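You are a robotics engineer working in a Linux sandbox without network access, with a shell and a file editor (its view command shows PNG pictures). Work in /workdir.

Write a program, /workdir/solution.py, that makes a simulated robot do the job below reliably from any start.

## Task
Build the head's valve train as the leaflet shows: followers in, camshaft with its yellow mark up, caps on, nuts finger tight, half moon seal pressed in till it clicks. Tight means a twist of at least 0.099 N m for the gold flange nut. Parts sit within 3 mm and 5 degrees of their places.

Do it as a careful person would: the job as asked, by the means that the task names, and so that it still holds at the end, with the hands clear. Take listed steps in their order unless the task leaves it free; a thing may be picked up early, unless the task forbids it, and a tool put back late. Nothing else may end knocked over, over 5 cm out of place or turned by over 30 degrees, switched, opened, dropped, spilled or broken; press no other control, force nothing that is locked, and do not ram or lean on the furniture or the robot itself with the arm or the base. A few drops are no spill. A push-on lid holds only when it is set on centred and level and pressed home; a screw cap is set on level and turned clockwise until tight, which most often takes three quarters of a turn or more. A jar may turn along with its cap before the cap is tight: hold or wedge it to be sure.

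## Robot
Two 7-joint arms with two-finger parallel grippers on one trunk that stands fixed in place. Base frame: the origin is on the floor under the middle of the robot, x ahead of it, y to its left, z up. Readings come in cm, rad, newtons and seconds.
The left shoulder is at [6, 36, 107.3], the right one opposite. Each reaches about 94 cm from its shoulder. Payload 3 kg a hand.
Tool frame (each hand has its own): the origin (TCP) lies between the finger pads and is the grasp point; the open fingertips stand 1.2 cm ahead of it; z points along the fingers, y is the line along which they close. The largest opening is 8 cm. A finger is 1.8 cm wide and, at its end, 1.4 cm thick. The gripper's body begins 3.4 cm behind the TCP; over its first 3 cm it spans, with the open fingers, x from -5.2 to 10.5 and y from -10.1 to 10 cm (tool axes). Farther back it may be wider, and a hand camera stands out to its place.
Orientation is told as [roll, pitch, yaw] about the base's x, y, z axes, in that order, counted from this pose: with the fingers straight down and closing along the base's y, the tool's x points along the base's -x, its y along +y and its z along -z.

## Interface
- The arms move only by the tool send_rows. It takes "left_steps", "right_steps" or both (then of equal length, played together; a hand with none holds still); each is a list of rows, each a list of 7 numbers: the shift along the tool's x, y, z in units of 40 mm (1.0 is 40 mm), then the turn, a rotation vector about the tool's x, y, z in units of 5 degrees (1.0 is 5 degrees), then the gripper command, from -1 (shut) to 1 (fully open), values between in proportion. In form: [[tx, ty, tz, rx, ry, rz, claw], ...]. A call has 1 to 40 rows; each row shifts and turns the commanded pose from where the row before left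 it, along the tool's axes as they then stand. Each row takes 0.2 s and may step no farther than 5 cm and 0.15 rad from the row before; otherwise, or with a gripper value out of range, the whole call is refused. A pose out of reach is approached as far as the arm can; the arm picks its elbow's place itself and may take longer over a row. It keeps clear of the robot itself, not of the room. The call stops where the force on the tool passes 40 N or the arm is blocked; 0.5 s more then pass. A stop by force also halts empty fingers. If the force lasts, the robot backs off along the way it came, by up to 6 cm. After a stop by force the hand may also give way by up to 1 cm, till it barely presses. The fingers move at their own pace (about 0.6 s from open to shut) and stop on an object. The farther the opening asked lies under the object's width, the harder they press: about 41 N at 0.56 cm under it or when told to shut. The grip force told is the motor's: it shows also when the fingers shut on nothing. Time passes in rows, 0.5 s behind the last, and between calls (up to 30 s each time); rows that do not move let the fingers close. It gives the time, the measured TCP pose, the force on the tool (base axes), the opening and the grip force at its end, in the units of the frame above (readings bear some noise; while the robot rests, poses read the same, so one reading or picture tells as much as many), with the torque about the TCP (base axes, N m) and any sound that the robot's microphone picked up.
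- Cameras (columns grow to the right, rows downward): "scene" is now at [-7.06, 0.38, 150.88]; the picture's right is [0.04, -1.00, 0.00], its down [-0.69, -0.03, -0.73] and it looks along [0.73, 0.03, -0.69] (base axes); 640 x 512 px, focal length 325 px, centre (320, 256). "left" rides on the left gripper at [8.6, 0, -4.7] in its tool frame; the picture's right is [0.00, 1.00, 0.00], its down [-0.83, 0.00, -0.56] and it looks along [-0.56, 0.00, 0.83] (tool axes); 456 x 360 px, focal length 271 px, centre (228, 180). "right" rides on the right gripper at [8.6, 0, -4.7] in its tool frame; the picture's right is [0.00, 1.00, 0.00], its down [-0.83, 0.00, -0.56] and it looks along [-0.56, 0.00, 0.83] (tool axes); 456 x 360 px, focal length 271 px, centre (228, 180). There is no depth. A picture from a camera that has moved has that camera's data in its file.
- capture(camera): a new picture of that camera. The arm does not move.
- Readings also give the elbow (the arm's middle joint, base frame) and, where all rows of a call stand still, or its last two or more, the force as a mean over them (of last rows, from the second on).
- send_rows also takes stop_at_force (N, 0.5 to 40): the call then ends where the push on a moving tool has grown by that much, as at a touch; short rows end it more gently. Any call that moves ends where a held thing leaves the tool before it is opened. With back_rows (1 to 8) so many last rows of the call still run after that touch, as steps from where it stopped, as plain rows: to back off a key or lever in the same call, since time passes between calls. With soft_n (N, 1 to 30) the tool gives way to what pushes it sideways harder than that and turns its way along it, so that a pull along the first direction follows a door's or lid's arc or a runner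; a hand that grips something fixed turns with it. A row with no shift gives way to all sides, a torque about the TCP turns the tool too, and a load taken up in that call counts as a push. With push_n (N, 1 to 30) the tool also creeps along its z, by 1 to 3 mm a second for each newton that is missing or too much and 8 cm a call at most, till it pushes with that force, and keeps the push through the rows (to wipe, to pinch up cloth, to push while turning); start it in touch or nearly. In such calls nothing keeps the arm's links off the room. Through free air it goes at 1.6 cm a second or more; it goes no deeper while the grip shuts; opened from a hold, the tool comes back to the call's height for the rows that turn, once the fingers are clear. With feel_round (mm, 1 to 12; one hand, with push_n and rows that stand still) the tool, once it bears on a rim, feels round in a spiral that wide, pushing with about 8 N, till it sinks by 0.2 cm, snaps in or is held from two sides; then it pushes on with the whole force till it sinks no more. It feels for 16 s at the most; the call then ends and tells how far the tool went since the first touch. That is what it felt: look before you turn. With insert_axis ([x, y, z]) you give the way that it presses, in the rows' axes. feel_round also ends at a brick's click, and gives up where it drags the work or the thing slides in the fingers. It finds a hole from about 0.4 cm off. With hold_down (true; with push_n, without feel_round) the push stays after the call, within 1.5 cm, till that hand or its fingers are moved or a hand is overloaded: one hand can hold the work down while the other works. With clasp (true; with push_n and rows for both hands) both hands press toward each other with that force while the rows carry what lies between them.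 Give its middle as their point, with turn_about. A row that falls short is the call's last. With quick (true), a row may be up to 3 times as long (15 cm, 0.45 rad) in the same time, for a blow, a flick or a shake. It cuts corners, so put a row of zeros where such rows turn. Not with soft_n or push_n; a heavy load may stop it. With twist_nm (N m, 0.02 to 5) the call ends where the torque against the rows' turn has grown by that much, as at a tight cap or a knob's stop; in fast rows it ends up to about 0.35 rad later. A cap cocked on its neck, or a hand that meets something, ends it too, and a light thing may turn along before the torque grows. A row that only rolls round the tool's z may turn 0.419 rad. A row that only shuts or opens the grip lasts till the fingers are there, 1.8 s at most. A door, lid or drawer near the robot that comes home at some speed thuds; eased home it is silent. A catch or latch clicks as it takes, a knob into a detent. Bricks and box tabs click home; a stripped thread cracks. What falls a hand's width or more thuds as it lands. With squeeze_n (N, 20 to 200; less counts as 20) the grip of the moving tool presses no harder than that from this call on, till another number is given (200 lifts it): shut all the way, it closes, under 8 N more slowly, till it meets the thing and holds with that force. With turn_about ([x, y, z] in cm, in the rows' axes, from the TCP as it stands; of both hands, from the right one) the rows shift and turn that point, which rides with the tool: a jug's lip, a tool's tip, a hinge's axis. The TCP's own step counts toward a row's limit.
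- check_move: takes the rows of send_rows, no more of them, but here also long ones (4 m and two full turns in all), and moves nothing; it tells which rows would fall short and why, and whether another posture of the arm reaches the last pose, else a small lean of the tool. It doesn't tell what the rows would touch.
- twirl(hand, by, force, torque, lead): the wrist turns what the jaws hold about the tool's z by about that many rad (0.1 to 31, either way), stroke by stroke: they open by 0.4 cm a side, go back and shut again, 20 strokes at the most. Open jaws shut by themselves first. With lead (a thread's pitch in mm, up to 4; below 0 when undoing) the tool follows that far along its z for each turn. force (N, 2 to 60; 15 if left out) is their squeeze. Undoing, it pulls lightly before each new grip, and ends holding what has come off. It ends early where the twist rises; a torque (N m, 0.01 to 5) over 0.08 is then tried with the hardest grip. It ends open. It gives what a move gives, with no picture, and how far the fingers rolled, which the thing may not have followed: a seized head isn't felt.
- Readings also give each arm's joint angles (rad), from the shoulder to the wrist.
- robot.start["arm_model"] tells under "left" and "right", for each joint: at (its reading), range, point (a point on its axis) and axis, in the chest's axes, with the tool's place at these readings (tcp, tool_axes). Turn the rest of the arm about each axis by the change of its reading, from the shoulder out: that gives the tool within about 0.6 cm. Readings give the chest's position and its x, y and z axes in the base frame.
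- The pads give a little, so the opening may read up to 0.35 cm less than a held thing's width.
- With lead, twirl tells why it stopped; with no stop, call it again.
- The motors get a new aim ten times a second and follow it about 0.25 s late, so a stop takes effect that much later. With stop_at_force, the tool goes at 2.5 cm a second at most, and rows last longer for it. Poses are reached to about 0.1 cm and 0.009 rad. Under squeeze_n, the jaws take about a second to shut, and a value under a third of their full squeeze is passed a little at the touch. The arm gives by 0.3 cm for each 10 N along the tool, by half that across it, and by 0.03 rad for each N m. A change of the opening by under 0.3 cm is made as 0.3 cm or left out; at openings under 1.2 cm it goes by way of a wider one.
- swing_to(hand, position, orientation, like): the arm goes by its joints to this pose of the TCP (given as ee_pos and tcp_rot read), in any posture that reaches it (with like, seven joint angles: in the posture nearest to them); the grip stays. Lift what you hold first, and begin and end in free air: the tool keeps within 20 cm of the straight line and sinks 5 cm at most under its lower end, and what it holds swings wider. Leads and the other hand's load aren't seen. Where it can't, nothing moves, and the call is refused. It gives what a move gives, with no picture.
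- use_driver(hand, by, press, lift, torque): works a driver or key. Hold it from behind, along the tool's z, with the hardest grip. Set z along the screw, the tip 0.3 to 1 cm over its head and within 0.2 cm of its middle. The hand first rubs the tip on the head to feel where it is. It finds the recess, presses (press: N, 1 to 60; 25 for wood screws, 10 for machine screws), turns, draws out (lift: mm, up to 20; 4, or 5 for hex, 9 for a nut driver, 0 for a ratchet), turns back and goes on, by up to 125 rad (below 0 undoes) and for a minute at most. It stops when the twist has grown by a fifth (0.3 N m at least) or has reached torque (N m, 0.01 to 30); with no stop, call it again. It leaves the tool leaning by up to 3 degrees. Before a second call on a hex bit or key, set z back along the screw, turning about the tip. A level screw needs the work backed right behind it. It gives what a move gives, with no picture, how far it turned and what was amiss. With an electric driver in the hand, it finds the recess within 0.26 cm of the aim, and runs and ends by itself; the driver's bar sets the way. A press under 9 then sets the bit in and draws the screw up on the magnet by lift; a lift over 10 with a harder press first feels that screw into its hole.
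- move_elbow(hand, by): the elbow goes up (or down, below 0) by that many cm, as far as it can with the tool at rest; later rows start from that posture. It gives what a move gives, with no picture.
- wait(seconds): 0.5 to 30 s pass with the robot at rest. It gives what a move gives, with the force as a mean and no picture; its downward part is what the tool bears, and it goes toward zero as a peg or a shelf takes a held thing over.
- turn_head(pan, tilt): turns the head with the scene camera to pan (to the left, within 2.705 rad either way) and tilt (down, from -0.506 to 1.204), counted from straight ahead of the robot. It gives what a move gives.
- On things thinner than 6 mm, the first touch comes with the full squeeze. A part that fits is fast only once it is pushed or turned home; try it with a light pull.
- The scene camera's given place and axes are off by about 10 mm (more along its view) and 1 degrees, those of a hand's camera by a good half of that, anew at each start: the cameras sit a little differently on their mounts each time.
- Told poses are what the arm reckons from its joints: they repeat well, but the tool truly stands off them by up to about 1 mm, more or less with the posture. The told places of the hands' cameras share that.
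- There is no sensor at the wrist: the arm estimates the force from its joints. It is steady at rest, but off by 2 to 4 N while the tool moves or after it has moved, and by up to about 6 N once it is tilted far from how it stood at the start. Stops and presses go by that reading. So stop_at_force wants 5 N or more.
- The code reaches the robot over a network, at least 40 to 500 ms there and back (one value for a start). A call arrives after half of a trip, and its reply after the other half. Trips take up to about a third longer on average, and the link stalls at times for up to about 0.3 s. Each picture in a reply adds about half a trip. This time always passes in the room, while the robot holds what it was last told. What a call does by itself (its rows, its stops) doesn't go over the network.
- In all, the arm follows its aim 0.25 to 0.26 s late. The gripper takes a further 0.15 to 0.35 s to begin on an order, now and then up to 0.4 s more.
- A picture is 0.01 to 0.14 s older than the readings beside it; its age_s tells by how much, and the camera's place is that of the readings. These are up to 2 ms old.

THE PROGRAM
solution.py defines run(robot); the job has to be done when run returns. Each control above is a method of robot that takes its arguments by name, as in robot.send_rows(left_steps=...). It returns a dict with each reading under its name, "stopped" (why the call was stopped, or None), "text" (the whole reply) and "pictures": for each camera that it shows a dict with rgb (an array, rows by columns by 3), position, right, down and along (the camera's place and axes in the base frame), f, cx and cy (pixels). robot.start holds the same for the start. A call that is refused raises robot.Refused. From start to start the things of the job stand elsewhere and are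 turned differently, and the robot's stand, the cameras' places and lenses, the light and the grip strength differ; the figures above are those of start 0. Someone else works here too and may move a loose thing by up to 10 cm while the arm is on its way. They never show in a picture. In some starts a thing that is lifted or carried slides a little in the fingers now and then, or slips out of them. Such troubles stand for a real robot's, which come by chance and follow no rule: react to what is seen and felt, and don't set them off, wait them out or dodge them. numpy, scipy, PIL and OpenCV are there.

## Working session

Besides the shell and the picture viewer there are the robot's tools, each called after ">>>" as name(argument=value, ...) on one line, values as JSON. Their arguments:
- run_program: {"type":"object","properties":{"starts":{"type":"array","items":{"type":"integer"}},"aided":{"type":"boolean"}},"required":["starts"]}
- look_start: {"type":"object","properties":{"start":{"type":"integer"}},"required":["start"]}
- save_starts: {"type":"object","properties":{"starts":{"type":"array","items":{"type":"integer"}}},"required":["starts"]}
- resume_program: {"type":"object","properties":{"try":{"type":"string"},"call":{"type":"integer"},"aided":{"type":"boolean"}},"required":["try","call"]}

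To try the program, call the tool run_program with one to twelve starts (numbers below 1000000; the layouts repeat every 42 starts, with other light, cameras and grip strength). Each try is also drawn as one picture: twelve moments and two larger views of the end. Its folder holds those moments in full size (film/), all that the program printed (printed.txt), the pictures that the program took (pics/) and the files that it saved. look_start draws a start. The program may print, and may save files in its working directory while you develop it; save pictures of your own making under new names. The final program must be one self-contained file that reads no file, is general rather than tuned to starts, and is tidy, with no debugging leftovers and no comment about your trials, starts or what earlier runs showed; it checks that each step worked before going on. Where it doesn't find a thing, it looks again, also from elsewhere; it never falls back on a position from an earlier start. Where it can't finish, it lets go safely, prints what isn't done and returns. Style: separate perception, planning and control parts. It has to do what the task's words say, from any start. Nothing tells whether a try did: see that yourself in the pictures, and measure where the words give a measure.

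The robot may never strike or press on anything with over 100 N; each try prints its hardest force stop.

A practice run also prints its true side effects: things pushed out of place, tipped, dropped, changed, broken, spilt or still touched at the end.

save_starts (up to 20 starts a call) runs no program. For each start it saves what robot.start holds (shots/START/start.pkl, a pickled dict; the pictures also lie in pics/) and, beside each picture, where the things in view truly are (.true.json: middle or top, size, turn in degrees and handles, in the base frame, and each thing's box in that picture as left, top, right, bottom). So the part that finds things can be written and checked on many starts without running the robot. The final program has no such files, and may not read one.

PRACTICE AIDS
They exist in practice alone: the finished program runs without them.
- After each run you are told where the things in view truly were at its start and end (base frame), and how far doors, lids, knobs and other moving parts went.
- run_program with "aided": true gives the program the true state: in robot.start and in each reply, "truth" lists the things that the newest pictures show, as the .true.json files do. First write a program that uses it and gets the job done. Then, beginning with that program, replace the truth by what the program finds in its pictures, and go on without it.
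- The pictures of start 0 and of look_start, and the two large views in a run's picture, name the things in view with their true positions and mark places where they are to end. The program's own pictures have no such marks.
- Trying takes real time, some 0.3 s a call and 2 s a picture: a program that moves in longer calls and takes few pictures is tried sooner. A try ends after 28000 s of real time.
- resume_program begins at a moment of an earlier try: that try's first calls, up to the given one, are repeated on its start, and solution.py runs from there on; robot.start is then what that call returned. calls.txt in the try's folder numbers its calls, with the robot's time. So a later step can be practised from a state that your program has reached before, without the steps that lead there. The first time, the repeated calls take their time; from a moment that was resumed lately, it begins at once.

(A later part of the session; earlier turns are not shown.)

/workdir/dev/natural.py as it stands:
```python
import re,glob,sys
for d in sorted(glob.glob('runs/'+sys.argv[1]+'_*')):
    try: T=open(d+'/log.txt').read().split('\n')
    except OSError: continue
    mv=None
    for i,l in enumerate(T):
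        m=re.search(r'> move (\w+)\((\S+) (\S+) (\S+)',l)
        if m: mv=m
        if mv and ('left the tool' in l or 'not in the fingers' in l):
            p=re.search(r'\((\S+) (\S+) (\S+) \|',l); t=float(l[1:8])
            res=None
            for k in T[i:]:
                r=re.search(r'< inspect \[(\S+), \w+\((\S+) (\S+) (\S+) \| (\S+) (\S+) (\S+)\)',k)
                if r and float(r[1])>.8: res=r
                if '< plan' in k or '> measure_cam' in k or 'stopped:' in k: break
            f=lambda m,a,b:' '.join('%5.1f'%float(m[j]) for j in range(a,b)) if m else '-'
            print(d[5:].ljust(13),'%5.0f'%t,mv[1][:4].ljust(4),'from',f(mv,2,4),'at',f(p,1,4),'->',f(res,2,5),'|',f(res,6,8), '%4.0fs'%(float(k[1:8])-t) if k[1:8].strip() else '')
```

>>> run_program(starts=[126,127,128,129,130,131,132,133,134,135,136,137], aided=false)

```text
start 126: the program ran to its end; ended at 2321 s after 767 calls; force stops 0; side effects: none; picture: runs/050_start126/film.png
truly, at the start (base frame, cm): cam follower middle [65.1, 27.5, 74.3], turned -95.0 degrees; cam follower middle [64.6, 21.3, 74.3], turned -95.0 degrees; cam follower middle [71.1, 26.9, 74.3], turned -95.0 degrees; cam follower middle [70.5, 20.8, 74.3], turned -95.0 degrees; cam follower middle [77.1, 26.4, 74.3], turned -95.0 degrees; cam follower middle [76.5, 20.2, 74.3], turned -95.0 degrees; new camshaft middle [64.5, -1.0, 76.2], turned -90.0 degrees; cam cap middle [70.5, -27.6, 73.8], turned -2.0 degrees; cam cap middle [75.1, -27.8, 73.8], turned -2.0 degrees; cam cap middle [79.7, -27.9, 73.8], turned -2.0 degrees; gold flange nut middle [61.4, -22.9, 73.3], turned -92.0 degrees; gold flange nut middle [61.3, -27.4, 73.3], turned -92.0 degrees; gold flange nut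 middle [61.2, -31.9, 73.3], turned -92.0 degrees; gold flange nut middle [66.0, -23.0, 73.3], turned -92.0 degrees; gold flange nut middle [65.9, -27.5, 73.3], turned -92.0 degrees; gold flange nut middle [65.8, -32.0, 73.3], turned -92.0 degrees
truly, at the end (base frame, cm): cam follower middle [79.5, -7.9, 81.0], turned -102.0 degrees; cam follower middle [79.5, -13.3, 81.0], turned -30.0 degrees; cam follower middle [79.5, 5.9, 81.0], turned -104.0 degrees; cam follower middle [79.5, -3.7, 81.0], turned -31.0 degrees; cam follower middle [79.5, 1.7, 81.0], turned 127.0 degrees; cam follower middle [79.5, 11.3, 81.0], turned -122.0 degrees; new camshaft middle [79.5, -2.3, 84.0], turned -90.0 degrees; cam cap middle [79.5, -1.0, 85.1], turned -91.0 degrees; cam cap middle [79.5, -10.6, 85.1], turned -90.0 degrees; cam cap middle [79.5, 8.6, 85.1], turned -90.0 degrees; half moon seal middle [79.5, 14.2, 83.2], turned 89.0 degrees; black boot middle [62.3, -49.5, 74.6], turned -90.0 degrees
[708] the cap is not where it was

start 127: the program ran to its end; ended at 2835 s after 858 calls; force stops 0; side effects: none; picture: runs/050_start127/film.png
truly, at the start (base frame, cm): cam follower middle [62.9, 28.1, 74.3], turned -95.0 degrees; cam follower middle [62.4, 21.9, 74.3], turned -95.0 degrees; cam follower middle [68.8, 27.6, 74.3], turned -95.0 degrees; cam follower middle [68.3, 21.4, 74.3], turned -95.0 degrees; cam follower middle [74.8, 27.1, 74.3], turned -95.0 degrees; cam follower middle [74.3, 20.9, 74.3], turned -95.0 degrees; new camshaft middle [64.8, -0.2, 76.2], turned -88.0 degrees; cam cap middle [69.8, -27.8, 73.8], turned 3.0 degrees; cam cap middle [74.4, -27.5, 73.8], turned 3.0 degrees; cam cap middle [79.0, -27.2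, 73.8], turned 3.0 degrees; gold flange nut middle [60.3, -23.8, 73.3], turned -87.0 degrees; gold flange nut middle [60.6, -28.3, 73.3], turned -87.0 degrees; gold flange nut middle [60.9, -32.8, 73.3], turned -87.0 degrees; gold flange nut middle [64.9, -23.6, 73.3], turned -87.0 degrees; gold flange nut middle [65.2, -28.1, 73.3], turned -87.0 degrees; gold flange nut middle [65.5, -32.6, 73.3], turned -87.0 degrees
truly, at the end (base frame, cm): cam follower middle [79.5, -7.9, 81.0], turned 117.0 degrees; cam follower middle [79.5, -13.3, 81.0], turned -69.0 degrees; cam follower middle [79.5, 5.9, 81.0], turned -103.0 degrees; cam follower middle [79.5, -3.7, 81.0], turned -50.0 degrees; cam follower middle [79.5, 11.3, 81.0], turned 134.0 degrees; cam follower middle [79.5, 1.7, 81.0], turned -133.0 degrees; new camshaft middle [79.5, -2.3, 84.0], turned -90.0 degrees; cam cap middle [79.5, -1.0, 85.1], turned -90.0 degrees; cam cap middle [79.5, -10.6, 85.1], turned -90.0 degrees; cam cap middle [79.5, 8.6, 85.1], turned -90.0 degrees; gold flange nut middle [81.9, 8.6, 86.6], turned -90.0 degrees; gold flange nut middle [77.1, 8.6, 86.6], turned 23.0 degrees; half moon seal middle [79.5, 14.2, 83.2], turned 89.0 degrees; black boot middle [62.3, -49.5, 74.6], turned -90.0 degrees
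[811] the part left the fingers
[988] the part left the fingers
[2283] the part left the fingers

start 128: the program ran to its end; ended at 3802 s after 1139 calls; force stops 0; side effects: none; picture: runs/050_start128/film.png
truly, at the start (base frame, cm): cam follower middle [68.7, 26.8, 74.3], turned -84.0 degrees; cam follower middle [69.4, 20.7, 74.3], turned -84.0 degrees; cam follower middle [74.7, 27.5, 74.3], turned -84.0 degrees; cam follower middle [75.3, 21.3, 74.3], turned -84.0 degrees; cam follower middle [80.6, 28.1, 74.3], turned -84.0 degrees; cam follower middle [81.3, 22.0, 74.3], turned -84.0 degrees; new camshaft middle [62.7, -0.1, 76.2], turned -90.0 degrees; cam cap middle [72.2, -28.3, 73.8], turned 2.0 degrees; cam cap middle [76.8, -28.2, 73.8], turned 2.0 degrees; cam cap middle [81.4, -28.0, 73.8], turned 2.0 degrees; gold flange nut middle [62.8, -24.1, 73.3], turned -88.0 degrees; gold flange nut middle [63.0, -28.6, 73.3], turned -88.0 degrees; gold flange nut middle [63.1, -33.1, 73.3], turned -88.0 degrees; gold flange nut middle [67.4, -24.0, 73.3], turned -88.0 degrees; gold flange nut middle [67.6, -28.5, 73.3], turned -88.0 degrees; gold flange nut middle [67.7, -33.0, 73.3], turned -88.0 degrees
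truly, at the end (base frame, cm): cam follower middle [79.5, 1.7, 81.0], turned 121.0 degrees; cam follower middle [79.5, 11.3, 81.0], turned -45.0 degrees; new camshaft middle [79.5, -2.3, 84.0], turned -90.0 degrees; cam cap middle [79.5, -1.0, 85.1], turned -90.0 degrees; cam cap middle [79.5, -10.6, 85.1], turned -90.0 degrees; cam cap middle [79.5, 8.6, 85.1], turned -91.0 degrees; gold flange nut middle [81.9, 8.6, 86.6], turned 15.0 degrees; gold flange nut middle [77.1, 8.6, 86.6], turned 23.0 degrees; half moon seal middle [79.5, 14.2, 83.2], turned 90.0 degrees; black boot middle [62.3, -49.5, 74.6], turned -90.0 degrees
[504] the part left the fingers
[716] the part left the fingers
[874] the follower has turned too far in the fingers
[888] the part left the fingers
[2604] the part left the fingers
[3402] the fingers did not get the seal properly

start 129: the program ran to its end; ended at 2676 s after 814 calls; force stops 1, the hardest at 44 N; side effects: none; picture: runs/050_start129/film.png
truly, at the start (base frame, cm): cam follower middle [65.7, 26.0, 74.3], turned -92.0 degrees; cam follower middle [65.4, 19.8, 74.3], turned -92.0 degrees; cam follower middle [71.7, 25.8, 74.3], turned -92.0 degrees; cam follower middle [71.4, 19.6, 74.3], turned -92.0 degrees; cam follower middle [77.7, 25.5, 74.3], turned -92.0 degrees; cam follower middle [77.4, 19.3, 74.3], turned -92.0 degrees; new camshaft middle [63.5, -0.8, 76.2], turned -99.0 degrees; cam cap middle [70.9, -25.5, 73.8], turned 0.0 degrees; cam cap middle [75.5, -25.4, 73.8], turned 0.0 degrees; cam cap middle [80.1, -25.4, 73.8], turned 0.0 degrees; gold flange nut middle [61.7, -21.0, 73.3], turned -90.0 degrees; gold flange nut middle [61.7, -25.5, 73.3], turned -90.0 degrees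; gold flange nut middle [61.7, -30.0, 73.3], turned -90.0 degrees; gold flange nut middle [66.3, -21.0, 73.3], turned -90.0 degrees; gold flange nut middle [66.3, -25.5, 73.3], turned -90.0 degrees; gold flange nut middle [66.3, -30.0, 73.3], turned -90.0 degrees
truly, at the end (base frame, cm): cam follower middle [79.5, -3.7, 81.0], turned -10.0 degrees; cam follower middle [79.5, 11.3, 81.0], turned -118.0 degrees; new camshaft middle [79.5, -2.3, 84.0], turned -90.0 degrees; cam cap middle [79.5, -0.9, 85.1], turned -90.0 degrees; cam cap middle [79.5, 8.6, 85.1], turned -90.0 degrees; cam cap middle [79.5, -10.5, 85.1], turned -90.0 degrees; half moon seal middle [79.5, 14.2, 83.2], turned 90.0 degrees; black boot middle [62.3, -49.5, 74.6], turned -90.0 degrees
[290] something is in the way at the follower
[541] the part left the fingers

start 130: the program ran to its end; ended at 2624 s after 801 calls; force stops 1, the hardest at 41 N; side effects: none; picture: runs/050_start130/film.png
truly, at the start (base frame, cm): cam follower middle [66.1, 27.2, 74.3], turned -84.0 degrees; cam follower middle [66.7, 21.0, 74.3], turned -84.0 degrees; cam follower middle [72.1, 27.8, 74.3], turned -84.0 degrees; cam follower middle [72.7, 21.6, 74.3], turned -84.0 degrees; cam follower middle [78.0, 28.4, 74.3], turned -84.0 degrees; cam follower middle [78.6, 22.2, 74.3], turned -84.0 degrees; new camshaft middle [61.9, -0.2, 76.2], turned -91.0 degrees; cam cap middle [70.3, -26.1, 73.8], turned 3.0 degrees; cam cap middle [74.9, -25.9, 73.8], turned 3.0 degrees; cam cap middle [79.5, -25.6, 73.8], turned 3.0 degrees; gold flange nut middle [60.9, -22.2, 73.3], turned -87.0 degrees; gold flange nut middle [61.1, -26.6, 73.3], turned -87.0 degrees; gold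 flange nut middle [61.4, -31.1, 73.3], turned -87.0 degrees; gold flange nut middle [65.5, -21.9, 73.3], turned -87.0 degrees; gold flange nut middle [65.7, -26.4, 73.3], turned -87.0 degrees; gold flange nut middle [66.0, -30.9, 73.3], turned -87.0 degrees
truly, at the end (base frame, cm): cam follower middle [79.5, -13.3, 81.0], turned -13.0 degrees; cam follower middle [79.5, 5.9, 81.0], turned 138.0 degrees; cam follower middle [79.5, -3.7, 81.0], turned -99.0 degrees; cam follower middle [79.5, 11.3, 81.0], turned 119.0 degrees; cam follower middle [79.5, 1.7, 81.0], turned -117.0 degrees; new camshaft middle [79.5, -2.3, 84.0], turned -90.0 degrees; cam cap middle [79.5, -1.0, 85.1], turned -90.0 degrees; cam cap middle [79.5, 8.6, 85.1], turned -91.0 degrees; cam cap middle [79.5, -10.6, 85.1], turned -90.0 degrees; gold flange nut middle [77.1, 8.6, 86.6], turned -100.0 degrees; gold flange nut middle [81.9, 8.6, 86.6], turned -111.0 degrees; half moon seal middle [79.5, 14.2, 83.2], turned 90.0 degrees; black boot middle [62.3, -49.5, 74.6], turned -90.0 degrees
[552] the part left the fingers

start 131: the program ran to its end; ended at 2403 s after 781 calls; force stops 0; side effects: none; picture: runs/050_start131/film.png
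truly, at the start (base frame, cm): cam follower middle [63.3, 25.8, 74.3], turned -81.0 degrees; cam follower middle [64.3, 19.6, 74.3], turned -81.0 degrees; cam follower middle [69.3, 26.7, 74.3], turned -81.0 degrees; cam follower middle [70.2, 20.5, 74.3], turned -81.0 degrees; cam follower middle [75.2, 27.6, 74.3], turned -81.0 degrees; cam follower middle [76.1, 21.5, 74.3], turned -81.0 degrees; new camshaft middle [63.3, -1.3, 76.2], turned -94.0 degrees; cam cap middle [71.9, -27.2, 73.8], turned -4.0 degrees; cam cap middle [76.5, -27.5, 73.8], turned -4.0 degrees; cam cap middle [81.1, -27.8, 73.8], turned -4.0 degrees; gold flange nut middle [63.1, -22.1, 73.3], turned -94.0 degrees; gold flange nut middle [62.8, -26.6, 73.3], turned -94.0 degrees; gold flange nut middle [62.5, -31.1, 73.3], turned -94.0 degrees; gold flange nut middle [67.7, -22.4, 73.3], turned -94.0 degrees; gold flange nut middle [67.4, -26.9, 73.3], turned -94.0 degrees; gold flange nut middle [67.1, -31.4, 73.3], turned -94.0 degrees
truly, at the end (base frame, cm): cam follower middle [79.5, 11.3, 81.0], turned 140.0 degrees; new camshaft middle [79.5, -2.3, 84.0], turned -90.0 degrees; cam cap middle [79.5, -10.6, 85.1], turned -90.0 degrees; cam cap middle [79.5, 8.6, 85.1], turned -90.0 degrees; gold flange nut middle [77.1, 8.6, 86.6], turned -35.0 degrees; gold flange nut middle [81.9, 8.6, 86.6], turned 30.0 degrees; half moon seal middle [79.5, 14.2, 83.2], turned 90.0 degrees; black boot middle [62.3, -49.5, 74.6], turned -90.0 degrees
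[770] the cap is not where it was

start 132: the program ran to its end; ended at 4432 s after 1018 calls; force stops 0; side effects: cam follower on the floor; picture: runs/050_start132/film.png
truly, at the start (base frame, cm): cam follower middle [71.2, 15.2, 74.3], turned -85.0 degrees; cam follower middle [71.7, 9.1, 74.3], turned -85.0 degrees; cam follower middle [77.1, 15.8, 74.3], turned -85.0 degrees; cam follower middle [77.7, 9.6, 74.3], turned -85.0 degrees; cam follower middle [83.1, 16.3, 74.3], turned -85.0 degrees; cam follower middle [83.7, 10.2, 74.3], turned -85.0 degrees; new camshaft middle [61.7, -11.6, 76.2], turned -89.0 degrees; cam cap middle [72.3, -36.8, 73.8], turned 2.0 degrees; cam cap middle [76.9, -36.6, 73.8], turned 2.0 degrees; cam cap middle [81.5, -36.4, 73.8], turned 2.0 degrees; gold flange nut middle [63.0, -32.6, 73.3], turned -88.0 degrees; gold flange nut middle [63.2, -37.1, 73.3], turned -88.0 degrees; gold flange nut middle [63.3, -41.6, 73.3], turned -88.0 degrees; gold flange nut middle [67.6, -32.5, 73.3], turned -88.0 degrees; gold flange nut middle [67.7, -37.0, 73.3], turned -88.0 degrees; gold flange nut middle [67.9, -41.5, 73.3], turned -88.0 degrees
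truly, at the end (base frame, cm): cam follower middle [79.5, -23.3, 81.0], turned -62.0 degrees; cam follower middle [79.5, -17.9, 81.0], turned -162.0 degrees; cam follower middle [29.9, 4.2, 1.5], turned -70.0 degrees; cam follower middle [79.5, -13.7, 81.0], turned -116.0 degrees; cam follower middle [79.5, -8.3, 81.0], turned -14.0 degrees; cam follower middle [79.5, -4.1, 81.0], turned -138.0 degrees; new camshaft middle [61.7, -11.6, 76.2], turned -89.0 degrees; cam cap middle [72.3, -36.8, 73.8], turned 2.0 degrees; cam cap middle [76.9, -36.6, 73.8], turned 2.0 degrees; cam cap middle [81.5, -36.4, 73.8], turned 2.0 degrees; gold flange nut middle [63.2, -37.1, 73.3], turned -88.0 degrees; gold flange nut middle [63.3, -41.6, 73.3], turned -88.0 degrees; gold flange nut middle [67.6, -32.5, 73.3], turned -88.0 degrees; gold flange nut middle [67.7, -37.0, 73.3], turned -88.0 degrees; gold flange nut middle [67.9, -41.5, 73.3], turned -88.0 degrees; half moon seal middle [88.0, -36.2, 73.7], turned -88.0 degrees
[283] the part left the fingers
[843] the fingers did not get the follower properly
[1351] no way to bring the follower to its place
[1911] the fingers did not get the follower properly
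[2466] the fingers did not get the follower properly
[4394] stopped: no follower is to be seen
[4432] not done: 1 x follower
[4432] not done: 1 x camshaft
[4432] not done: 3 x cap
[4432] not done: 6 x nut
[4432] not done: 1 x seal

start 133: the program ran to its end; ended at 2392 s after 737 calls; force stops 1, the hardest at 44 N; side effects: none; picture: runs/050_start133/film.png
truly, at the start (base frame, cm): cam follower middle [64.3, 35.8, 74.3], turned -86.0 degrees; cam follower middle [64.7, 29.6, 74.3], turned -86.0 degrees; cam follower middle [70.3, 36.2, 74.3], turned -86.0 degrees; cam follower middle [70.7, 30.0, 74.3], turned -86.0 degrees; cam follower middle [76.3, 36.6, 74.3], turned -86.0 degrees; cam follower middle [76.7, 30.4, 74.3], turned -86.0 degrees; new camshaft middle [64.1, 7.4, 76.2], turned -87.0 degrees; cam cap middle [68.9, -17.1, 73.8], turned -1.0 degrees; cam cap middle [73.5, -17.2, 73.8], turned -1.0 degrees; cam cap middle [78.1, -17.2, 73.8], turned -1.0 degrees; gold flange nut middle [59.8, -12.5, 73.3], turned -91.0 degrees; gold flange nut middle [59.7, -17.0, 73.3], turned -91.0 degrees; gold flange nut middle [59.7, -21.5, 73.3], turned -91.0 degrees; gold flange nut middle [64.4, -12.6, 73.3], turned -91.0 degrees; gold flange nut middle [64.3, -17.1, 73.3], turned -91.0 degrees; gold flange nut middle [64.3, -21.6, 73.3], turned -91.0 degrees
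truly, at the end (base frame, cm): cam follower middle [79.5, 21.3, 81.0], turned -92.0 degrees; new camshaft middle [79.5, 7.7, 84.0], turned -90.0 degrees; cam cap middle [79.5, 18.6, 85.1], turned 91.0 degrees; cam cap middle [79.5, -0.6, 85.1], turned -90.0 degrees; cam cap middle [79.5, 9.0, 85.1], turned -90.0 degrees; gold flange nut middle [77.1, 18.6, 86.6], turned -100.0 degrees; gold flange nut middle [81.9, 18.6, 86.6], turned -111.0 degrees; half moon seal middle [79.5, 24.2, 83.2], turned 90.0 degrees
[751] something is in the way at the cap

start 134: the program ran to its end; ended at 2397 s after 772 calls; force stops 0; side effects: none; picture: runs/050_start134/film.png
truly, at the start (base frame, cm): cam follower middle [67.2, 25.0, 74.3], turned -85.0 degrees; cam follower middle [67.6, 18.8, 74.3], turned -85.0 degrees; cam follower middle [73.1, 25.5, 74.3], turned -85.0 degrees; cam follower middle [73.6, 19.3, 74.3], turned -85.0 degrees; cam follower middle [79.1, 25.9, 74.3], turned -85.0 degrees; cam follower middle [79.6, 19.7, 74.3], turned -85.0 degrees; new camshaft middle [64.3, -1.3, 76.2], turned -89.0 degrees; cam cap middle [72.7, -26.5, 73.8], turned 4.0 degrees; cam cap middle [77.3, -26.1, 73.8], turned 4.0 degrees; cam cap middle [81.8, -25.8, 73.8], turned 4.0 degrees; gold flange nut middle [63.2, -22.6, 73.3], turned -86.0 degrees; gold flange nut middle [63.5, -27.1, 73.3], turned -86.0 degrees; gold flange nut middle [63.8, -31.6, 73.3], turned -86.0 degrees; gold flange nut middle [67.8, -22.3, 73.3], turned -86.0 degrees; gold flange nut middle [68.1, -26.8, 73.3], turned -86.0 degrees; gold flange nut middle [68.4, -31.3, 73.3], turned -86.0 degrees
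truly, at the end (base frame, cm): cam follower middle [79.5, 11.3, 81.0], turned -143.0 degrees; new camshaft middle [79.5, -2.3, 84.0], turned -90.0 degrees; cam cap middle [79.5, 8.6, 85.1], turned -90.0 degrees; cam cap middle [79.5, -10.6, 85.1], turned -90.0 degrees; gold flange nut middle [77.1, 8.6, 86.6], turned -94.0 degrees; gold flange nut middle [81.9, 8.6, 86.6], turned 17.0 degrees; half moon seal middle [79.5, 14.2, 83.2], turned 90.0 degrees; black boot middle [62.3, -49.5, 74.6], turned -90.0 degrees
[1578] the nut is not where it was

start 135: the program ran to its end; ended at 7914 s after 1830 calls; force stops 0; side effects: none; picture: runs/050_start135/film.png
truly, at the start (base frame, cm): cam follower middle [67.9, 27.8, 74.3], turned -98.0 degrees; cam follower middle [67.1, 21.6, 74.3], turned -98.0 degrees; cam follower middle [73.9, 27.0, 74.3], turned -98.0 degrees; cam follower middle [73.0, 20.8, 74.3], turned -98.0 degrees; cam follower middle [79.8, 26.1, 74.3], turned -98.0 degrees; cam follower middle [78.9, 20.0, 74.3], turned -98.0 degrees; new camshaft middle [63.8, -0.9, 76.2], turned -82.0 degrees; cam cap middle [71.7, -26.8, 73.8], turned 2.0 degrees; cam cap middle [76.3, -26.7, 73.8], turned 2.0 degrees; cam cap middle [80.9, -26.6, 73.8], turned 2.0 degrees; gold flange nut middle [62.4, -22.6, 73.3], turned -88.0 degrees; gold flange nut middle [62.5, -27.1, 73.3], turned -88.0 degrees; gold flange nut middle [62.6, -31.6, 73.3], turned -88.0 degrees; gold flange nut middle [67.0, -22.5, 73.3], turned -88.0 degrees; gold flange nut middle [67.1, -27.0, 73.3], turned -88.0 degrees; gold flange nut middle [67.2, -31.5, 73.3], turned -88.0 degrees
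truly, at the end (base frame, cm): cam follower middle [79.5, -7.9, 81.0], turned -94.0 degrees; cam follower middle [79.5, -13.3, 81.0], turned -22.0 degrees; cam follower middle [79.5, -3.7, 81.0], turned -91.0 degrees; cam follower middle [79.5, 5.9, 81.0], turned -62.0 degrees; new camshaft middle [79.5, -2.3, 84.0], turned -90.0 degrees; cam cap middle [79.5, -1.1, 85.1], turned -90.0 degrees; cam cap middle [79.5, 8.7, 85.1], turned -90.0 degrees; cam cap middle [79.5, -10.6, 85.1], turned -90.0 degrees; gold flange nut middle [81.9, -1.0, 86.6], turned 12.0 degrees; gold flange nut middle [77.1, 8.6, 86.6], turned 20.0 degrees; gold flange nut middle [77.1, -10.6, 86.6], turned -100.0 degrees; gold flange nut middle [77.1, -1.0, 86.6], turned -160.0 degrees; gold flange nut middle [81.9, -10.6, 86.6], turned -169.0 degrees; black boot middle [62.3, -49.5, 74.6], turned -90.0 degrees
[720] the part left the fingers
[2424] the part left the fingers
[2602] no way to bring the seal to its place
[2675] no way to bring the seal to its place
[2749] no way to bring the seal to its place
[2821] no way to bring the seal to its place
[2894] no way to bring the seal to its place
[2968] no way to bring the seal to its place
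[3170] no way to bring the seal to its place
[3359] no way to bring the seal to its place
[4594] no way to bring the seal to its place
[5321] no way to bring the seal to its place
[5377] no way to bring the seal to its place
[5433] no way to bring the seal to its place
[5489] no way to bring the seal to its place
[5544] no way to bring the seal to its place
[5688] no way to bring the seal to its place
[5744] no way to bring the seal to its place
[5800] no way to bring the seal to its place
[6926] no way to bring the seal to its place
[7373] no way to bring the seal to its place
[7473] no way to bring the seal to its place
[7544] no way to bring the seal to its place
[7661] no way to bring the seal to its place
[7852] the fingers did not get the seal properly
[7877] stopped: gave up on a seal
[7914] not done: 1 x seal

start 136: the program ran to its end; ended at 2376 s after 807 calls; force stops 0; side effects: none; picture: runs/050_start136/film.png
truly, at the start (base frame, cm): cam follower middle [70.6, 27.0, 74.3], turned -85.0 degrees; cam follower middle [71.2, 20.9, 74.3], turned -85.0 degrees; cam follower middle [76.6, 27.6, 74.3], turned -85.0 degrees; cam follower middle [77.2, 21.4, 74.3], turned -85.0 degrees; cam follower middle [82.6, 28.1, 74.3], turned -85.0 degrees; cam follower middle [83.1, 21.9, 74.3], turned -85.0 degrees; new camshaft middle [62.4, -0.1, 76.2], turned -95.0 degrees; cam cap middle [71.6, -28.1, 73.8], turned 0.0 degrees; cam cap middle [76.2, -28.1, 73.8], turned 0.0 degrees; cam cap middle [80.8, -28.1, 73.8], turned 0.0 degrees; gold flange nut middle [62.4, -23.7, 73.3], turned -90.0 degrees; gold flange nut middle [62.4, -28.2, 73.3], turned -90.0 degrees; gold flange nut middle [62.4, -32.7, 73.3], turned -90.0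 degrees; gold flange nut middle [67.0, -23.6, 73.3], turned -90.0 degrees; gold flange nut middle [67.0, -28.1, 73.3], turned -90.0 degrees; gold flange nut middle [67.0, -32.6, 73.3], turned -90.0 degrees
truly, at the end (base frame, cm): cam follower middle [79.5, -13.3, 81.0], turned -26.0 degrees; cam follower middle [79.5, 1.7, 81.0], turned 128.0 degrees; cam follower middle [79.5, -3.7, 81.0], turned -119.0 degrees; cam follower middle [79.5, 11.3, 81.0], turned 119.0 degrees; cam follower middle [79.5, 5.9, 81.0], turned -41.0 degrees; new camshaft middle [79.5, -2.3, 84.0], turned -90.0 degrees; cam cap middle [79.5, -1.0, 85.1], turned -90.0 degrees; cam cap middle [79.5, -10.6, 85.1], turned -90.0 degrees; cam cap middle [79.5, 8.6, 85.1], turned -90.0 degrees; gold flange nut middle [77.1, 8.6, 86.6], turned -97.0 degrees; gold flange nut middle [81.9, 8.6, 86.6], turned -105.0 degrees; half moon seal middle [79.5, 14.2, 83.2], turned 90.0 degrees; black boot middle [62.3, -49.5, 74.6], turned -90.0 degrees

start 137: the program ran to its end; ended at 3294 s after 1313 calls; force stops 1, the hardest at 42 N; side effects: none; picture: runs/050_start137/film.png
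truly, at the start (base frame, cm): cam follower middle [67.3, 15.8, 74.3], turned -96.0 degrees; cam follower middle [66.6, 9.7, 74.3], turned -96.0 degrees; cam follower middle [73.2, 15.2, 74.3], turned -96.0 degrees; cam follower middle [72.6, 9.0, 74.3], turned -96.0 degrees; cam follower middle [79.2, 14.5, 74.3], turned -96.0 degrees; cam follower middle [78.5, 8.4, 74.3], turned -96.0 degrees; new camshaft middle [63.0, -12.6, 76.2], turned -86.0 degrees; cam cap middle [74.4, -37.3, 73.8], turned 3.0 degrees; cam cap middle [78.9, -37.1, 73.8], turned 3.0 degrees; cam cap middle [83.5, -36.8, 73.8], turned 3.0 degrees; gold flange nut middle [64.9, -33.2, 73.3], turned -87.0 degrees; gold flange nut middle [65.2, -37.7, 73.3], turned -87.0 degrees; gold flange nut middle [65.4, -42.2, 73.3], turned -87.0 degrees; gold flange nut middle [69.5, -33.0, 73.3], turned -87.0 degrees; gold flange nut middle [69.8, -37.5, 73.3], turned -87.0 degrees; gold flange nut middle [70.0, -42.0, 73.3], turned -87.0 degrees
truly, at the end (base frame, cm): cam follower middle [79.5, -8.3, 81.0], turned -104.0 degrees; new camshaft middle [79.5, -12.3, 84.0], turned -90.0 degrees; cam cap middle [79.5, -1.4, 85.1], turned -90.0 degrees; cam cap middle [79.5, -11.0, 85.1], turned -90.0 degrees; cam cap middle [79.5, -20.6, 85.1], turned -90.0 degrees; gold flange nut middle [65.0, -33.2, 73.4], turned -179.0 degrees; gold flange nut middle [65.2, -37.7, 73.3], turned -87.0 degrees; gold flange nut middle [65.4, -42.2, 73.3], turned -87.0 degrees; half moon seal middle [90.1, -36.5, 73.7], turned -87.0 degrees; black boot middle [62.3, -59.5, 74.6], turned -90.0 degrees; black boot middle [62.3, -55.7, 74.6], turned -90.0 degrees; black boot middle [62.3, -51.9, 74.6], turned -90.0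 degrees; blue ignition lead middle [77.6, -58.4, 73.8]; red boot middle [62.3, -48.1, 74.6], turned -90.0 degrees
[576] the part left the fingers
[602] the right arm was stopped on its way: stopped in row 2 (right hand): the force on the tool passed its limit at 42 N (the readings are from after the stop); the commanded pose is now the measured one
[621] something is in the way at the camshaft
[747] the part left the fingers
[848] the part left the fingers
[1586] the part left the fingers
[1672] the part left the fingers
[3282] stopped: gave up on a nut
[3294] not done: 3 x nut
[3294] not done: 1 x seal
```

```bash
cd /workdir; python dev/natural.py 050; for r in runs/050_*; do echo -n "$r "; grep -o "squeeze_n': 60.* N [0-9.]*" $r/log.txt | awk '{print $NF}' | sort -n | awk '{a[NR]=$1} END{print a[int(NR/2)], a[NR]}'; done; grep -il crack runs/050_*/log.txt; ls -l --time-style=full-iso runs/050_*/log.txt | awk '{print $7,$9}' | cut -c1-8,19-
```

```text
050_start127    811 cap  from  -5.0 -26.6 at  -5.0 -26.5  -6.8 ->  -5.0 -26.6 -11.2 |   0.0   0.0   21s
050_start127    988 cap  from  -5.0 -26.6 at  -4.9 -26.0   7.0 ->  -5.1 -26.6 -11.2 |   0.0   0.0   24s
050_start127   2283 nut  from -18.5 -31.9 at  -7.1 -22.2   6.3 -> -11.2 -13.2 -12.1 |   0.0   0.0  104s
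050_start128    504 foll from  -4.8  28.5 at  -4.8  28.6   0.2 ->  -4.8  28.1 -10.7 |   1.5  -9.4   30s
050_start128    716 foll from   1.2  29.1 at   1.2  23.3  13.9 -> -10.8  26.8  -9.1 |   0.0  90.0   85s
050_start128    888 foll from -10.7  26.9 at -12.5  25.7  -6.7 -> -10.8  27.9 -11.0 |   0.0   0.0   32s
050_start128   2604 seal from -18.7  -0.7 at -18.6  -0.9   5.5 -> -23.0   0.5 -11.7 | -12.3 -178.4   30s
050_start129    541 foll from -13.9  20.9 at -13.9  20.9   1.0 -> -14.1  20.9 -11.0 |   0.0   0.0   32s
050_start130    552 foll from  -7.4  28.8 at  -7.4  28.8  -6.8 ->  -7.4  28.8 -11.0 |   0.0   0.0   54s
050_start132    283 foll from  -2.3  26.8 at  -8.3  24.6  14.5 ->   0.0 -12.5   0.5 |   0.7 176.3  540s
050_start135    720 cap  from  -7.7 -25.9 at  -7.7 -25.9  -0.0 ->  -7.7 -26.0 -11.3 |   0.0   0.0   48s
050_start135   2424 seal from   8.0 -25.4 at  -3.0 -19.8   5.7 ->  -4.8 -13.8   0.8 |   4.7   1.7 5004s
050_start137    576 cams from -16.6  -0.1 at -16.4  -4.8   0.2 -> - | -    9s
050_start137    747 cams from -17.1   0.2 at -16.8  -4.5   0.5 -> - | -    9s
050_start137    848 cap  from  -0.6 -26.1 at  -0.6 -26.1   5.1 ->  -0.9 -25.8 -11.2 |   0.0   0.0   24s
050_start137   1586 nut  from -14.6 -22.2 at -14.6 -22.2   4.8 -> -14.2 -16.9 -11.4 |   0.0  90.0   62s
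050_start137   1672 nut  from -14.2 -16.9 at -14.6 -22.2   1.8 -> -12.5 -20.8 -10.6 |   0.0  90.0  124s
runs/050_start126 40.0 40.5
runs/050_start127 36.0 36.8
runs/050_start128 36.8 37.8
runs/050_start129 38.0 38.6
runs/050_start130 44.0 44.4
runs/050_start131 33.9 34.5
runs/050_start132 36.9 37.6
runs/050_start133 43.0 43.6
runs/050_start134 36.9 37.4
runs/050_start135 45.0 45.8
runs/050_start136 39.9 40.4
runs/050_start137 28.9 29.6
01:43:09 runs/050_start126/log.txt
01:50:33 runs/050_start127/log.txt
02:07:18 runs/050_start128/log.txt
01:46:57 runs/050_start129/log.txt
01:45:31 runs/050_start130/log.txt
01:43:19 runs/050_start131/log.txt
02:36:25 runs/050_start132/log.txt
01:42:15 runs/050_start133/log.txt
01:41:05 runs/050_start134/log.txt
03:14:27 runs/050_start135/log.txt
01:41:47 runs/050_start136/log.txt
01:56:53 runs/050_start137/log.txt
```

```bash
cd /workdir; grep -v "likeness\|look \|newcomers\|> grasp\|< seen" runs/050_start137/log.txt | awk '{s=$0; gsub(/[\[\]]/," ",s); split(s,f," "); if (f[1]+0>1540) print}' | grep -v "^\S* *\S* *#[0-9]* \w* [0-9]* {} " | sed 's/  */ /g; s/; the commanded.*//' | cut -c1-185 | head -75
```

```text
[ 1566.3] SNAP 14 call 608
[ 1566.3] > fit nut (2.40 9.60 2.00 | 0.0 0.0 0.0)
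[ 1566.3] < plan [nut(-14.40 -22.13 -10.58 | 41.0 0.0 0.0), Leg[right take(-14.40 -22.13 -8.88 | 41.0 15.0 -0.0) leave(2.40 9.60 4.39 | 180.0 15.0 0.0) last=True w=1.3 cost=0.95]] cpu 0
[ 1566.3] > measure nut(-14.40 -22.13 -10.58 | 41.0 0.0 0.0) Leg[right take(-14.40 -22.13 -8.88 | 41.0 15.0 -0.0) leave(2.40 9.60 4.39 | 180.0 15.0 0.0) last=True w=1.3 cost=0.95]
[ 1575.6] < plan [nut(-14.57 -22.21 -11.20 | 64.3 0.0 0.0), Leg[right take(-14.57 -22.21 -9.51 | 64.3 15.0 0.0) leave(2.40 9.60 4.39 | 180.0 15.0 0.0) last=True w=1.3 cost=0.97]] cpu 0.
[ 1575.6] > move nut(-14.57 -22.21 -11.20 | 64.3 0.0 0.0) Leg[right take(-14.57 -22.21 -9.51 | 64.3 15.0 0.0) leave(2.40 9.60 4.39 | 180.0 15.0 0.0) last=True w=1.3 cost=0.97]
[ 1581.0] #615 right 5 {'stop_at_force': 9} (-14.60 -22.20 -9.50 | 64.4 15.1 -0.1) gap 2.61 N 0.0 F [0.0, -0.5, 2.0] | 
[ 1582.6] #616 right 3 {'squeeze_n': 60} (-14.60 -22.20 -9.50 | 64.4 15.1 -0.1) gap 1.23 N 28.6 F [-0.1, -0.5, 2.1] | 
[ 1582.6] < grasp (-0.44 0.00 1.64 | 180.0 15.0 180.0) cpu 0.0
[ 1584.4] > insert hold(-0.44 0.00 1.64 | 180.0 15.0 180.0) (2.40 9.60 2.70 | 180.0 0.0 0.0)
[ 1586.3] PRINT the part left the fingers
[ 1586.3] > recover nut [-14.62 -22.23 4.76] [[-14.57 -22.21 -10.65]]
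[ 1586.3] > inspect nut [-14.57 -22.21 -10.65]
[ 1606.1] < inspect [0.000, nut(-13.79 -25.65 -11.37 | -65.0 0.0 90.0)] cpu 3.4
[ 1614.7] > inspect nut [-14.23 -16.39 -11.56]
[ 1648.8] < inspect [1.202, nut(-14.17 -16.95 -11.39 | 179.4 0.0 90.0)] cpu 4.8
[ 1648.8] < plan [nut(-14.17 -16.95 -11.39 | 179.4 0.0 90.0), Leg[right take(-14.16 -16.40 -10.77 | -0.6 3.0 0.0) leave(-14.51 -22.21 -9.81 | 180.0 -3.0 0.0) last=False w=1.1 cost=14.79
[ 1648.8] > move nut(-14.17 -16.95 -11.39 | 179.4 0.0 90.0) Leg[right take(-14.16 -16.40 -10.77 | -0.6 3.0 0.0) leave(-14.51 -22.21 -9.81 | 180.0 -3.0 0.0) last=False w=1.1 cost=14.79]
[ 1662.2] #644 right 5 {'stop_at_force': 9} (-14.11 -16.44 -10.78 | -0.6 3.0 0.0) gap 2.43 N 0.1 F [-0.8, 0.1, 1.7] | 
[ 1663.8] #645 right 3 {'squeeze_n': 60} (-14.12 -16.45 -10.78 | -0.6 3.0 0.0) gap 1.08 N 29.0 F [-1.1, -0.2, 1.5] | 
[ 1663.8] < grasp (0.02 -0.55 0.61 | 0.0 -3.0 -90.0) cpu 0.0
[ 1665.6] > set_down hold(0.02 -0.55 0.61 | 0.0 -3.0 -90.0) (-14.57 -21.66 -10.42 | -0.0 6.0 90.0)
[ 1672.2] PRINT the part left the fingers
[ 1672.2] > recover nut [-14.57 -22.18 1.75] [[-14.17 -16.4 -11.39]]
[ 1672.2] > inspect nut [-14.17 -16.4 -11.39]
[ 1706.6] < inspect [0.000, nut(-12.44 -19.56 -11.36 | 55.0 0.0 0.0)] cpu 4.0
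[ 1717.2] > inspect nut [-13.44 -13.4 -11.03]
[ 1741.7] < inspect [0.252, nut(-15.67 -10.92 -9.51 | -169.3 3.8 96.6)] cpu 4.3
[ 1741.7] > inspect nut [ -3.06 -15.49 -1.63]
[ 1766.1] < inspect [0, None] cpu 4.9
[ 1766.1] > inspect nut [-11.96 -20.6 -11.03]
[ 1796.5] < inspect [1.068, nut(-12.51 -20.77 -10.64 | 115.1 0.0 90.0)] cpu 5.4
[ 1796.5] < plan [nut(-12.51 -20.77 -10.64 | 115.1 0.0 90.0), Leg[right take(-11.93 -20.71 -9.77 | -64.9 42.0 0.0) leave(-14.09 -22.21 -9.68 | 180.0 -3.0 0.0) last=False w=1.1 cost=17.2
[ 1796.5] > move nut(-12.51 -20.77 -10.64 | 115.1 0.0 90.0) Leg[right take(-11.93 -20.71 -9.77 | -64.9 42.0 0.0) leave(-14.09 -22.21 -9.68 | 180.0 -3.0 0.0) last=False w=1.1 cost=17.27]
[ 1812.0] #694 right 5 {'stop_at_force': 9} (-11.96 -20.70 -9.73 | -65.0 42.0 -0.1) gap 2.43 N 0.0 F [-0.6, -1.1, 0.7] | 
[ 1813.6] #695 right 3 {'squeeze_n': 60} (-11.95 -20.70 -9.79 | -65.0 42.0 -0.1) gap 1.08 N 28.9 F [-0.5, -1.9, 1.1] | 
[ 1813.6] < grasp (-0.43 -0.55 0.75 | -0.0 -42.0 -90.0) cpu 0.0
[ 1815.4] > set_down hold(-0.43 -0.55 0.75 | -0.0 -42.0 -90.0) (-14.57 -21.66 -10.43 | 0.0 45.0 90.0)
[ 1830.6] #702 right 20 {'stop_at_force': 6} (-14.08 -22.26 -9.82 | -179.8 -3.2 0.0) gap 1.08 N 28.7 F [-0.2, -1.0, 0.7] | row 11 (right hand): TOUCH
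[ 1833.6] > recover nut [-14.55 -22.26 -10.54] [[-14.55 -22.26 -10.54]]
[ 1833.6] > inspect nut [-14.55 -22.26 -10.54]
[ 1858.9] < inspect [1.132, nut(-14.32 -21.68 -10.58 | -1.1 0.0 90.0)] cpu 5.9
[ 1858.9] < plan [nut(-14.32 -21.68 -10.58 | -1.1 0.0 90.0), Leg[right take(-14.32 -22.23 -9.96 | 178.9 -3.0 0.0) leave(-14.56 -22.21 -9.81 | 180.0 -3.0 0.0) last=False w=1.1 cost=14.39
[ 1858.9] > move nut(-14.32 -21.68 -10.58 | -1.1 0.0 90.0) Leg[right take(-14.32 -22.23 -9.96 | 178.9 -3.0 0.0) leave(-14.56 -22.21 -9.81 | 180.0 -3.0 0.0) last=False w=1.1 cost=14.39]
[ 1872.6] #718 right 5 {'stop_at_force': 9} (-14.35 -22.26 -9.95 | 178.9 -3.2 0.0) gap 2.4 N 0.0 F [-1.1, 0.0, 0.6] | 
[ 1874.2] #719 right 3 {'squeeze_n': 60} (-14.35 -22.26 -9.95 | 178.9 -3.2 0.0) gap 1.08 N 29.4 F [-1.2, 0.0, 0.6] | 
[ 1874.2] < grasp (0.05 -0.55 0.63 | 0.0 3.0 -90.0) cpu 0.0
[ 1876.0] > set_down hold(0.05 -0.55 0.63 | 0.0 3.0 -90.0) (-14.57 -21.66 -10.43 | -0.0 0.0 90.0)
[ 1882.5] #725 right 21 {'stop_at_force': 6} (-14.63 -22.24 -9.97 | 180.0 -2.7 0.1) gap 1.08 N 29.0 F [-0.8, -0.9, 0.8] | row 13 (right hand): TOUCH
[ 1885.3] > recover nut [-14.6 -22.24 -10.6 ] [[-14.6 -22.24 -10.6 ]]
[ 1885.3] > inspect nut [-14.6 -22.24 -10.6 ]
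[ 1908.7] < inspect [0.981, nut(-14.62 -21.70 -10.59 | 0.6 0.0 90.0)] cpu 5.3
[ 1915.5] > inspect nut [-13.38 -13.19 -11.06]
[ 1940.0] < inspect [0.173, nut(-15.09 -10.03 -10.46 | -66.1 -0.0 90.0)] cpu 5.0
[ 1940.0] > inspect nut [-13.23 -10.61 -11.07]
[ 1972.3] < inspect [0.093, nut(-16.14 -8.91 -10.33 | 8.5 0.0 180.0)] cpu 5.0
[ 1972.3] > inspect nut [-14.55 -18.31 -11.02]
[ 2031.4] < inspect [1.005, nut(-14.57 -21.70 -10.57 | -2.7 0.0 90.0)] cpu 5.1
[ 2031.4] < plan [nut(-14.57 -21.70 -10.57 | -2.7 0.0 90.0), Leg[right take(-14.59 -22.25 -9.96 | 177.3 -3.0 0.0) leave(-14.56 -22.21 -9.81 | 180.0 -3.0 0.0) last=False w=1.1 cost=14.39
[ 2031.4] > move nut(-14.57 -21.70 -10.57 | -2.7 0.0 90.0) Leg[right take(-14.59 -22.25 -9.96 | 177.3 -3.0 0.0) leave(-14.56 -22.21 -9.81 | 180.0 -3.0 0.0) last=False w=1.1 cost=14.39]
[ 2051.9] #781 right 5 {'stop_at_force': 9} (-14.54 -22.24 -9.94 | 177.8 -3.0 -0.2) gap 2.37 N 0.1 F [-1.5, -0.5, 1.0] | 
[ 2053.5] #782 right 3 {'squeeze_n': 60} (-14.54 -22.25 -9.95 | 177.8 -3.0 -0.2) gap 1.08 N 28.9 F [-1.5, -0.5, 1.0] | 
[ 2053.5] < grasp (-0.03 -0.55 0.63 | 0.0 3.0 -90.0) cpu 0.1
[ 2055.3] > set_down hold(-0.03 -0.55 0.63 | 0.0 3.0 -90.0) (-14.57 -21.66 -10.43 | -0.0 0.0 90.0)
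[ 2061.8] #788 right 21 {'stop_at_force': 6} (-14.50 -22.30 -9.94 | 180.0 -3.1 0.2) gap 1.08 N 28.8 F [0.1, -1.8, 0.8] | row 13 (right hand): TOUCH
[ 2064.6] > recover nut [-14.56 -22.3 -10.56] [[-14.56 -22.3 -10.56]]
[ 2064.6] > inspect nut [-14.56 -22.3 -10.56]
[ 2089.2] < inspect [1.134, nut(-14.59 -21.72 -10.57 | 1.1 0.0 90.0)] cpu 5.2
[ 2089.2] < plan [nut(-14.59 -21.72 -10.57 | 1.1 0.0 90.0), Leg[right take(-14.57 -22.27 -9.96 | -178.9 -3.0 0.0) leave(-14.56 -22.21 -9.81 | 180.0 -3.0 0.0) last=False w=1.1 cost=14.39
[ 2089.2] > move nut(-14.59 -21.72 -10.57 | 1.1 0.0 90.0) Leg[right take(-14.57 -22.27 -9.96 | -178.9 -3.0 0.0) leave(-14.56 -22.21 -9.81 | 180.0 -3.0 0.0) last=False w=1.1 cost=14.39]
[ 2101.7] #804 right 5 {'stop_at_force': 9} (-14.53 -22.28 -9.98 | -178.9 -3.0 -0.2) gap 2.4 N 0.0 F [-1.1, -1.1, 0.8] | 
[ 2103.5] #805 right 3 {'squeeze_n': 60} (-14.54 -22.28 -9.98 | -178.9 -3.0 -0.2) gap 1.08 N 28.9 F [-1.1, -1.2, 0.9] | 
[ 2103.5] < grasp (-0.01 -0.55 0.59 | 0.0 3.0 -90.0) cpu 0.0
[ 2105.3] > set_down hold(-0.01 -0.55 0.59 | 0.0 3.0 -90.0) (-14.57 -21.66 -10.43 | -0.0 0.0 90.0)
[ 2111.6] #811 right 20 {'stop_at_force': 6} (-14.53 -22.22 -9.99 | -179.9 -3.1 -0.2) gap 1.08 N 29.3 F [0.9, -1.3, 0.7] | row 12 (right hand): TOUCH
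```

```bash
cd /workdir; wc -l dev/src/*.py; ls runs | tail -15; cat dev/build.sh
```

```text
   161 dev/src/a_geometry.py
   180 dev/src/b_things.py
   121 dev/src/c_perception.py
   369 dev/src/d_finding.py
   539 dev/src/e_planning.py
   158 dev/src/f_control.py
   727 dev/src/g_job.py
  2255 total
047_start115
048_start115
049_start115
050_start126
050_start127
050_start128
050_start129
050_start130
050_start131
050_start132
050_start133
050_start134
050_start135
050_start136
050_start137
#!/bin/bash
# usage: build.sh [final | extra.py ...]
cd /workdir
if [ "$1" = final ]; then cat dev/src/*.py > solution.py; else cat dev/src/*.py dev/debug.py "$@" > solution.py; fi
python -c "import ast;ast.parse(open('/workdir/solution.py').read())" && wc -l solution.py
```

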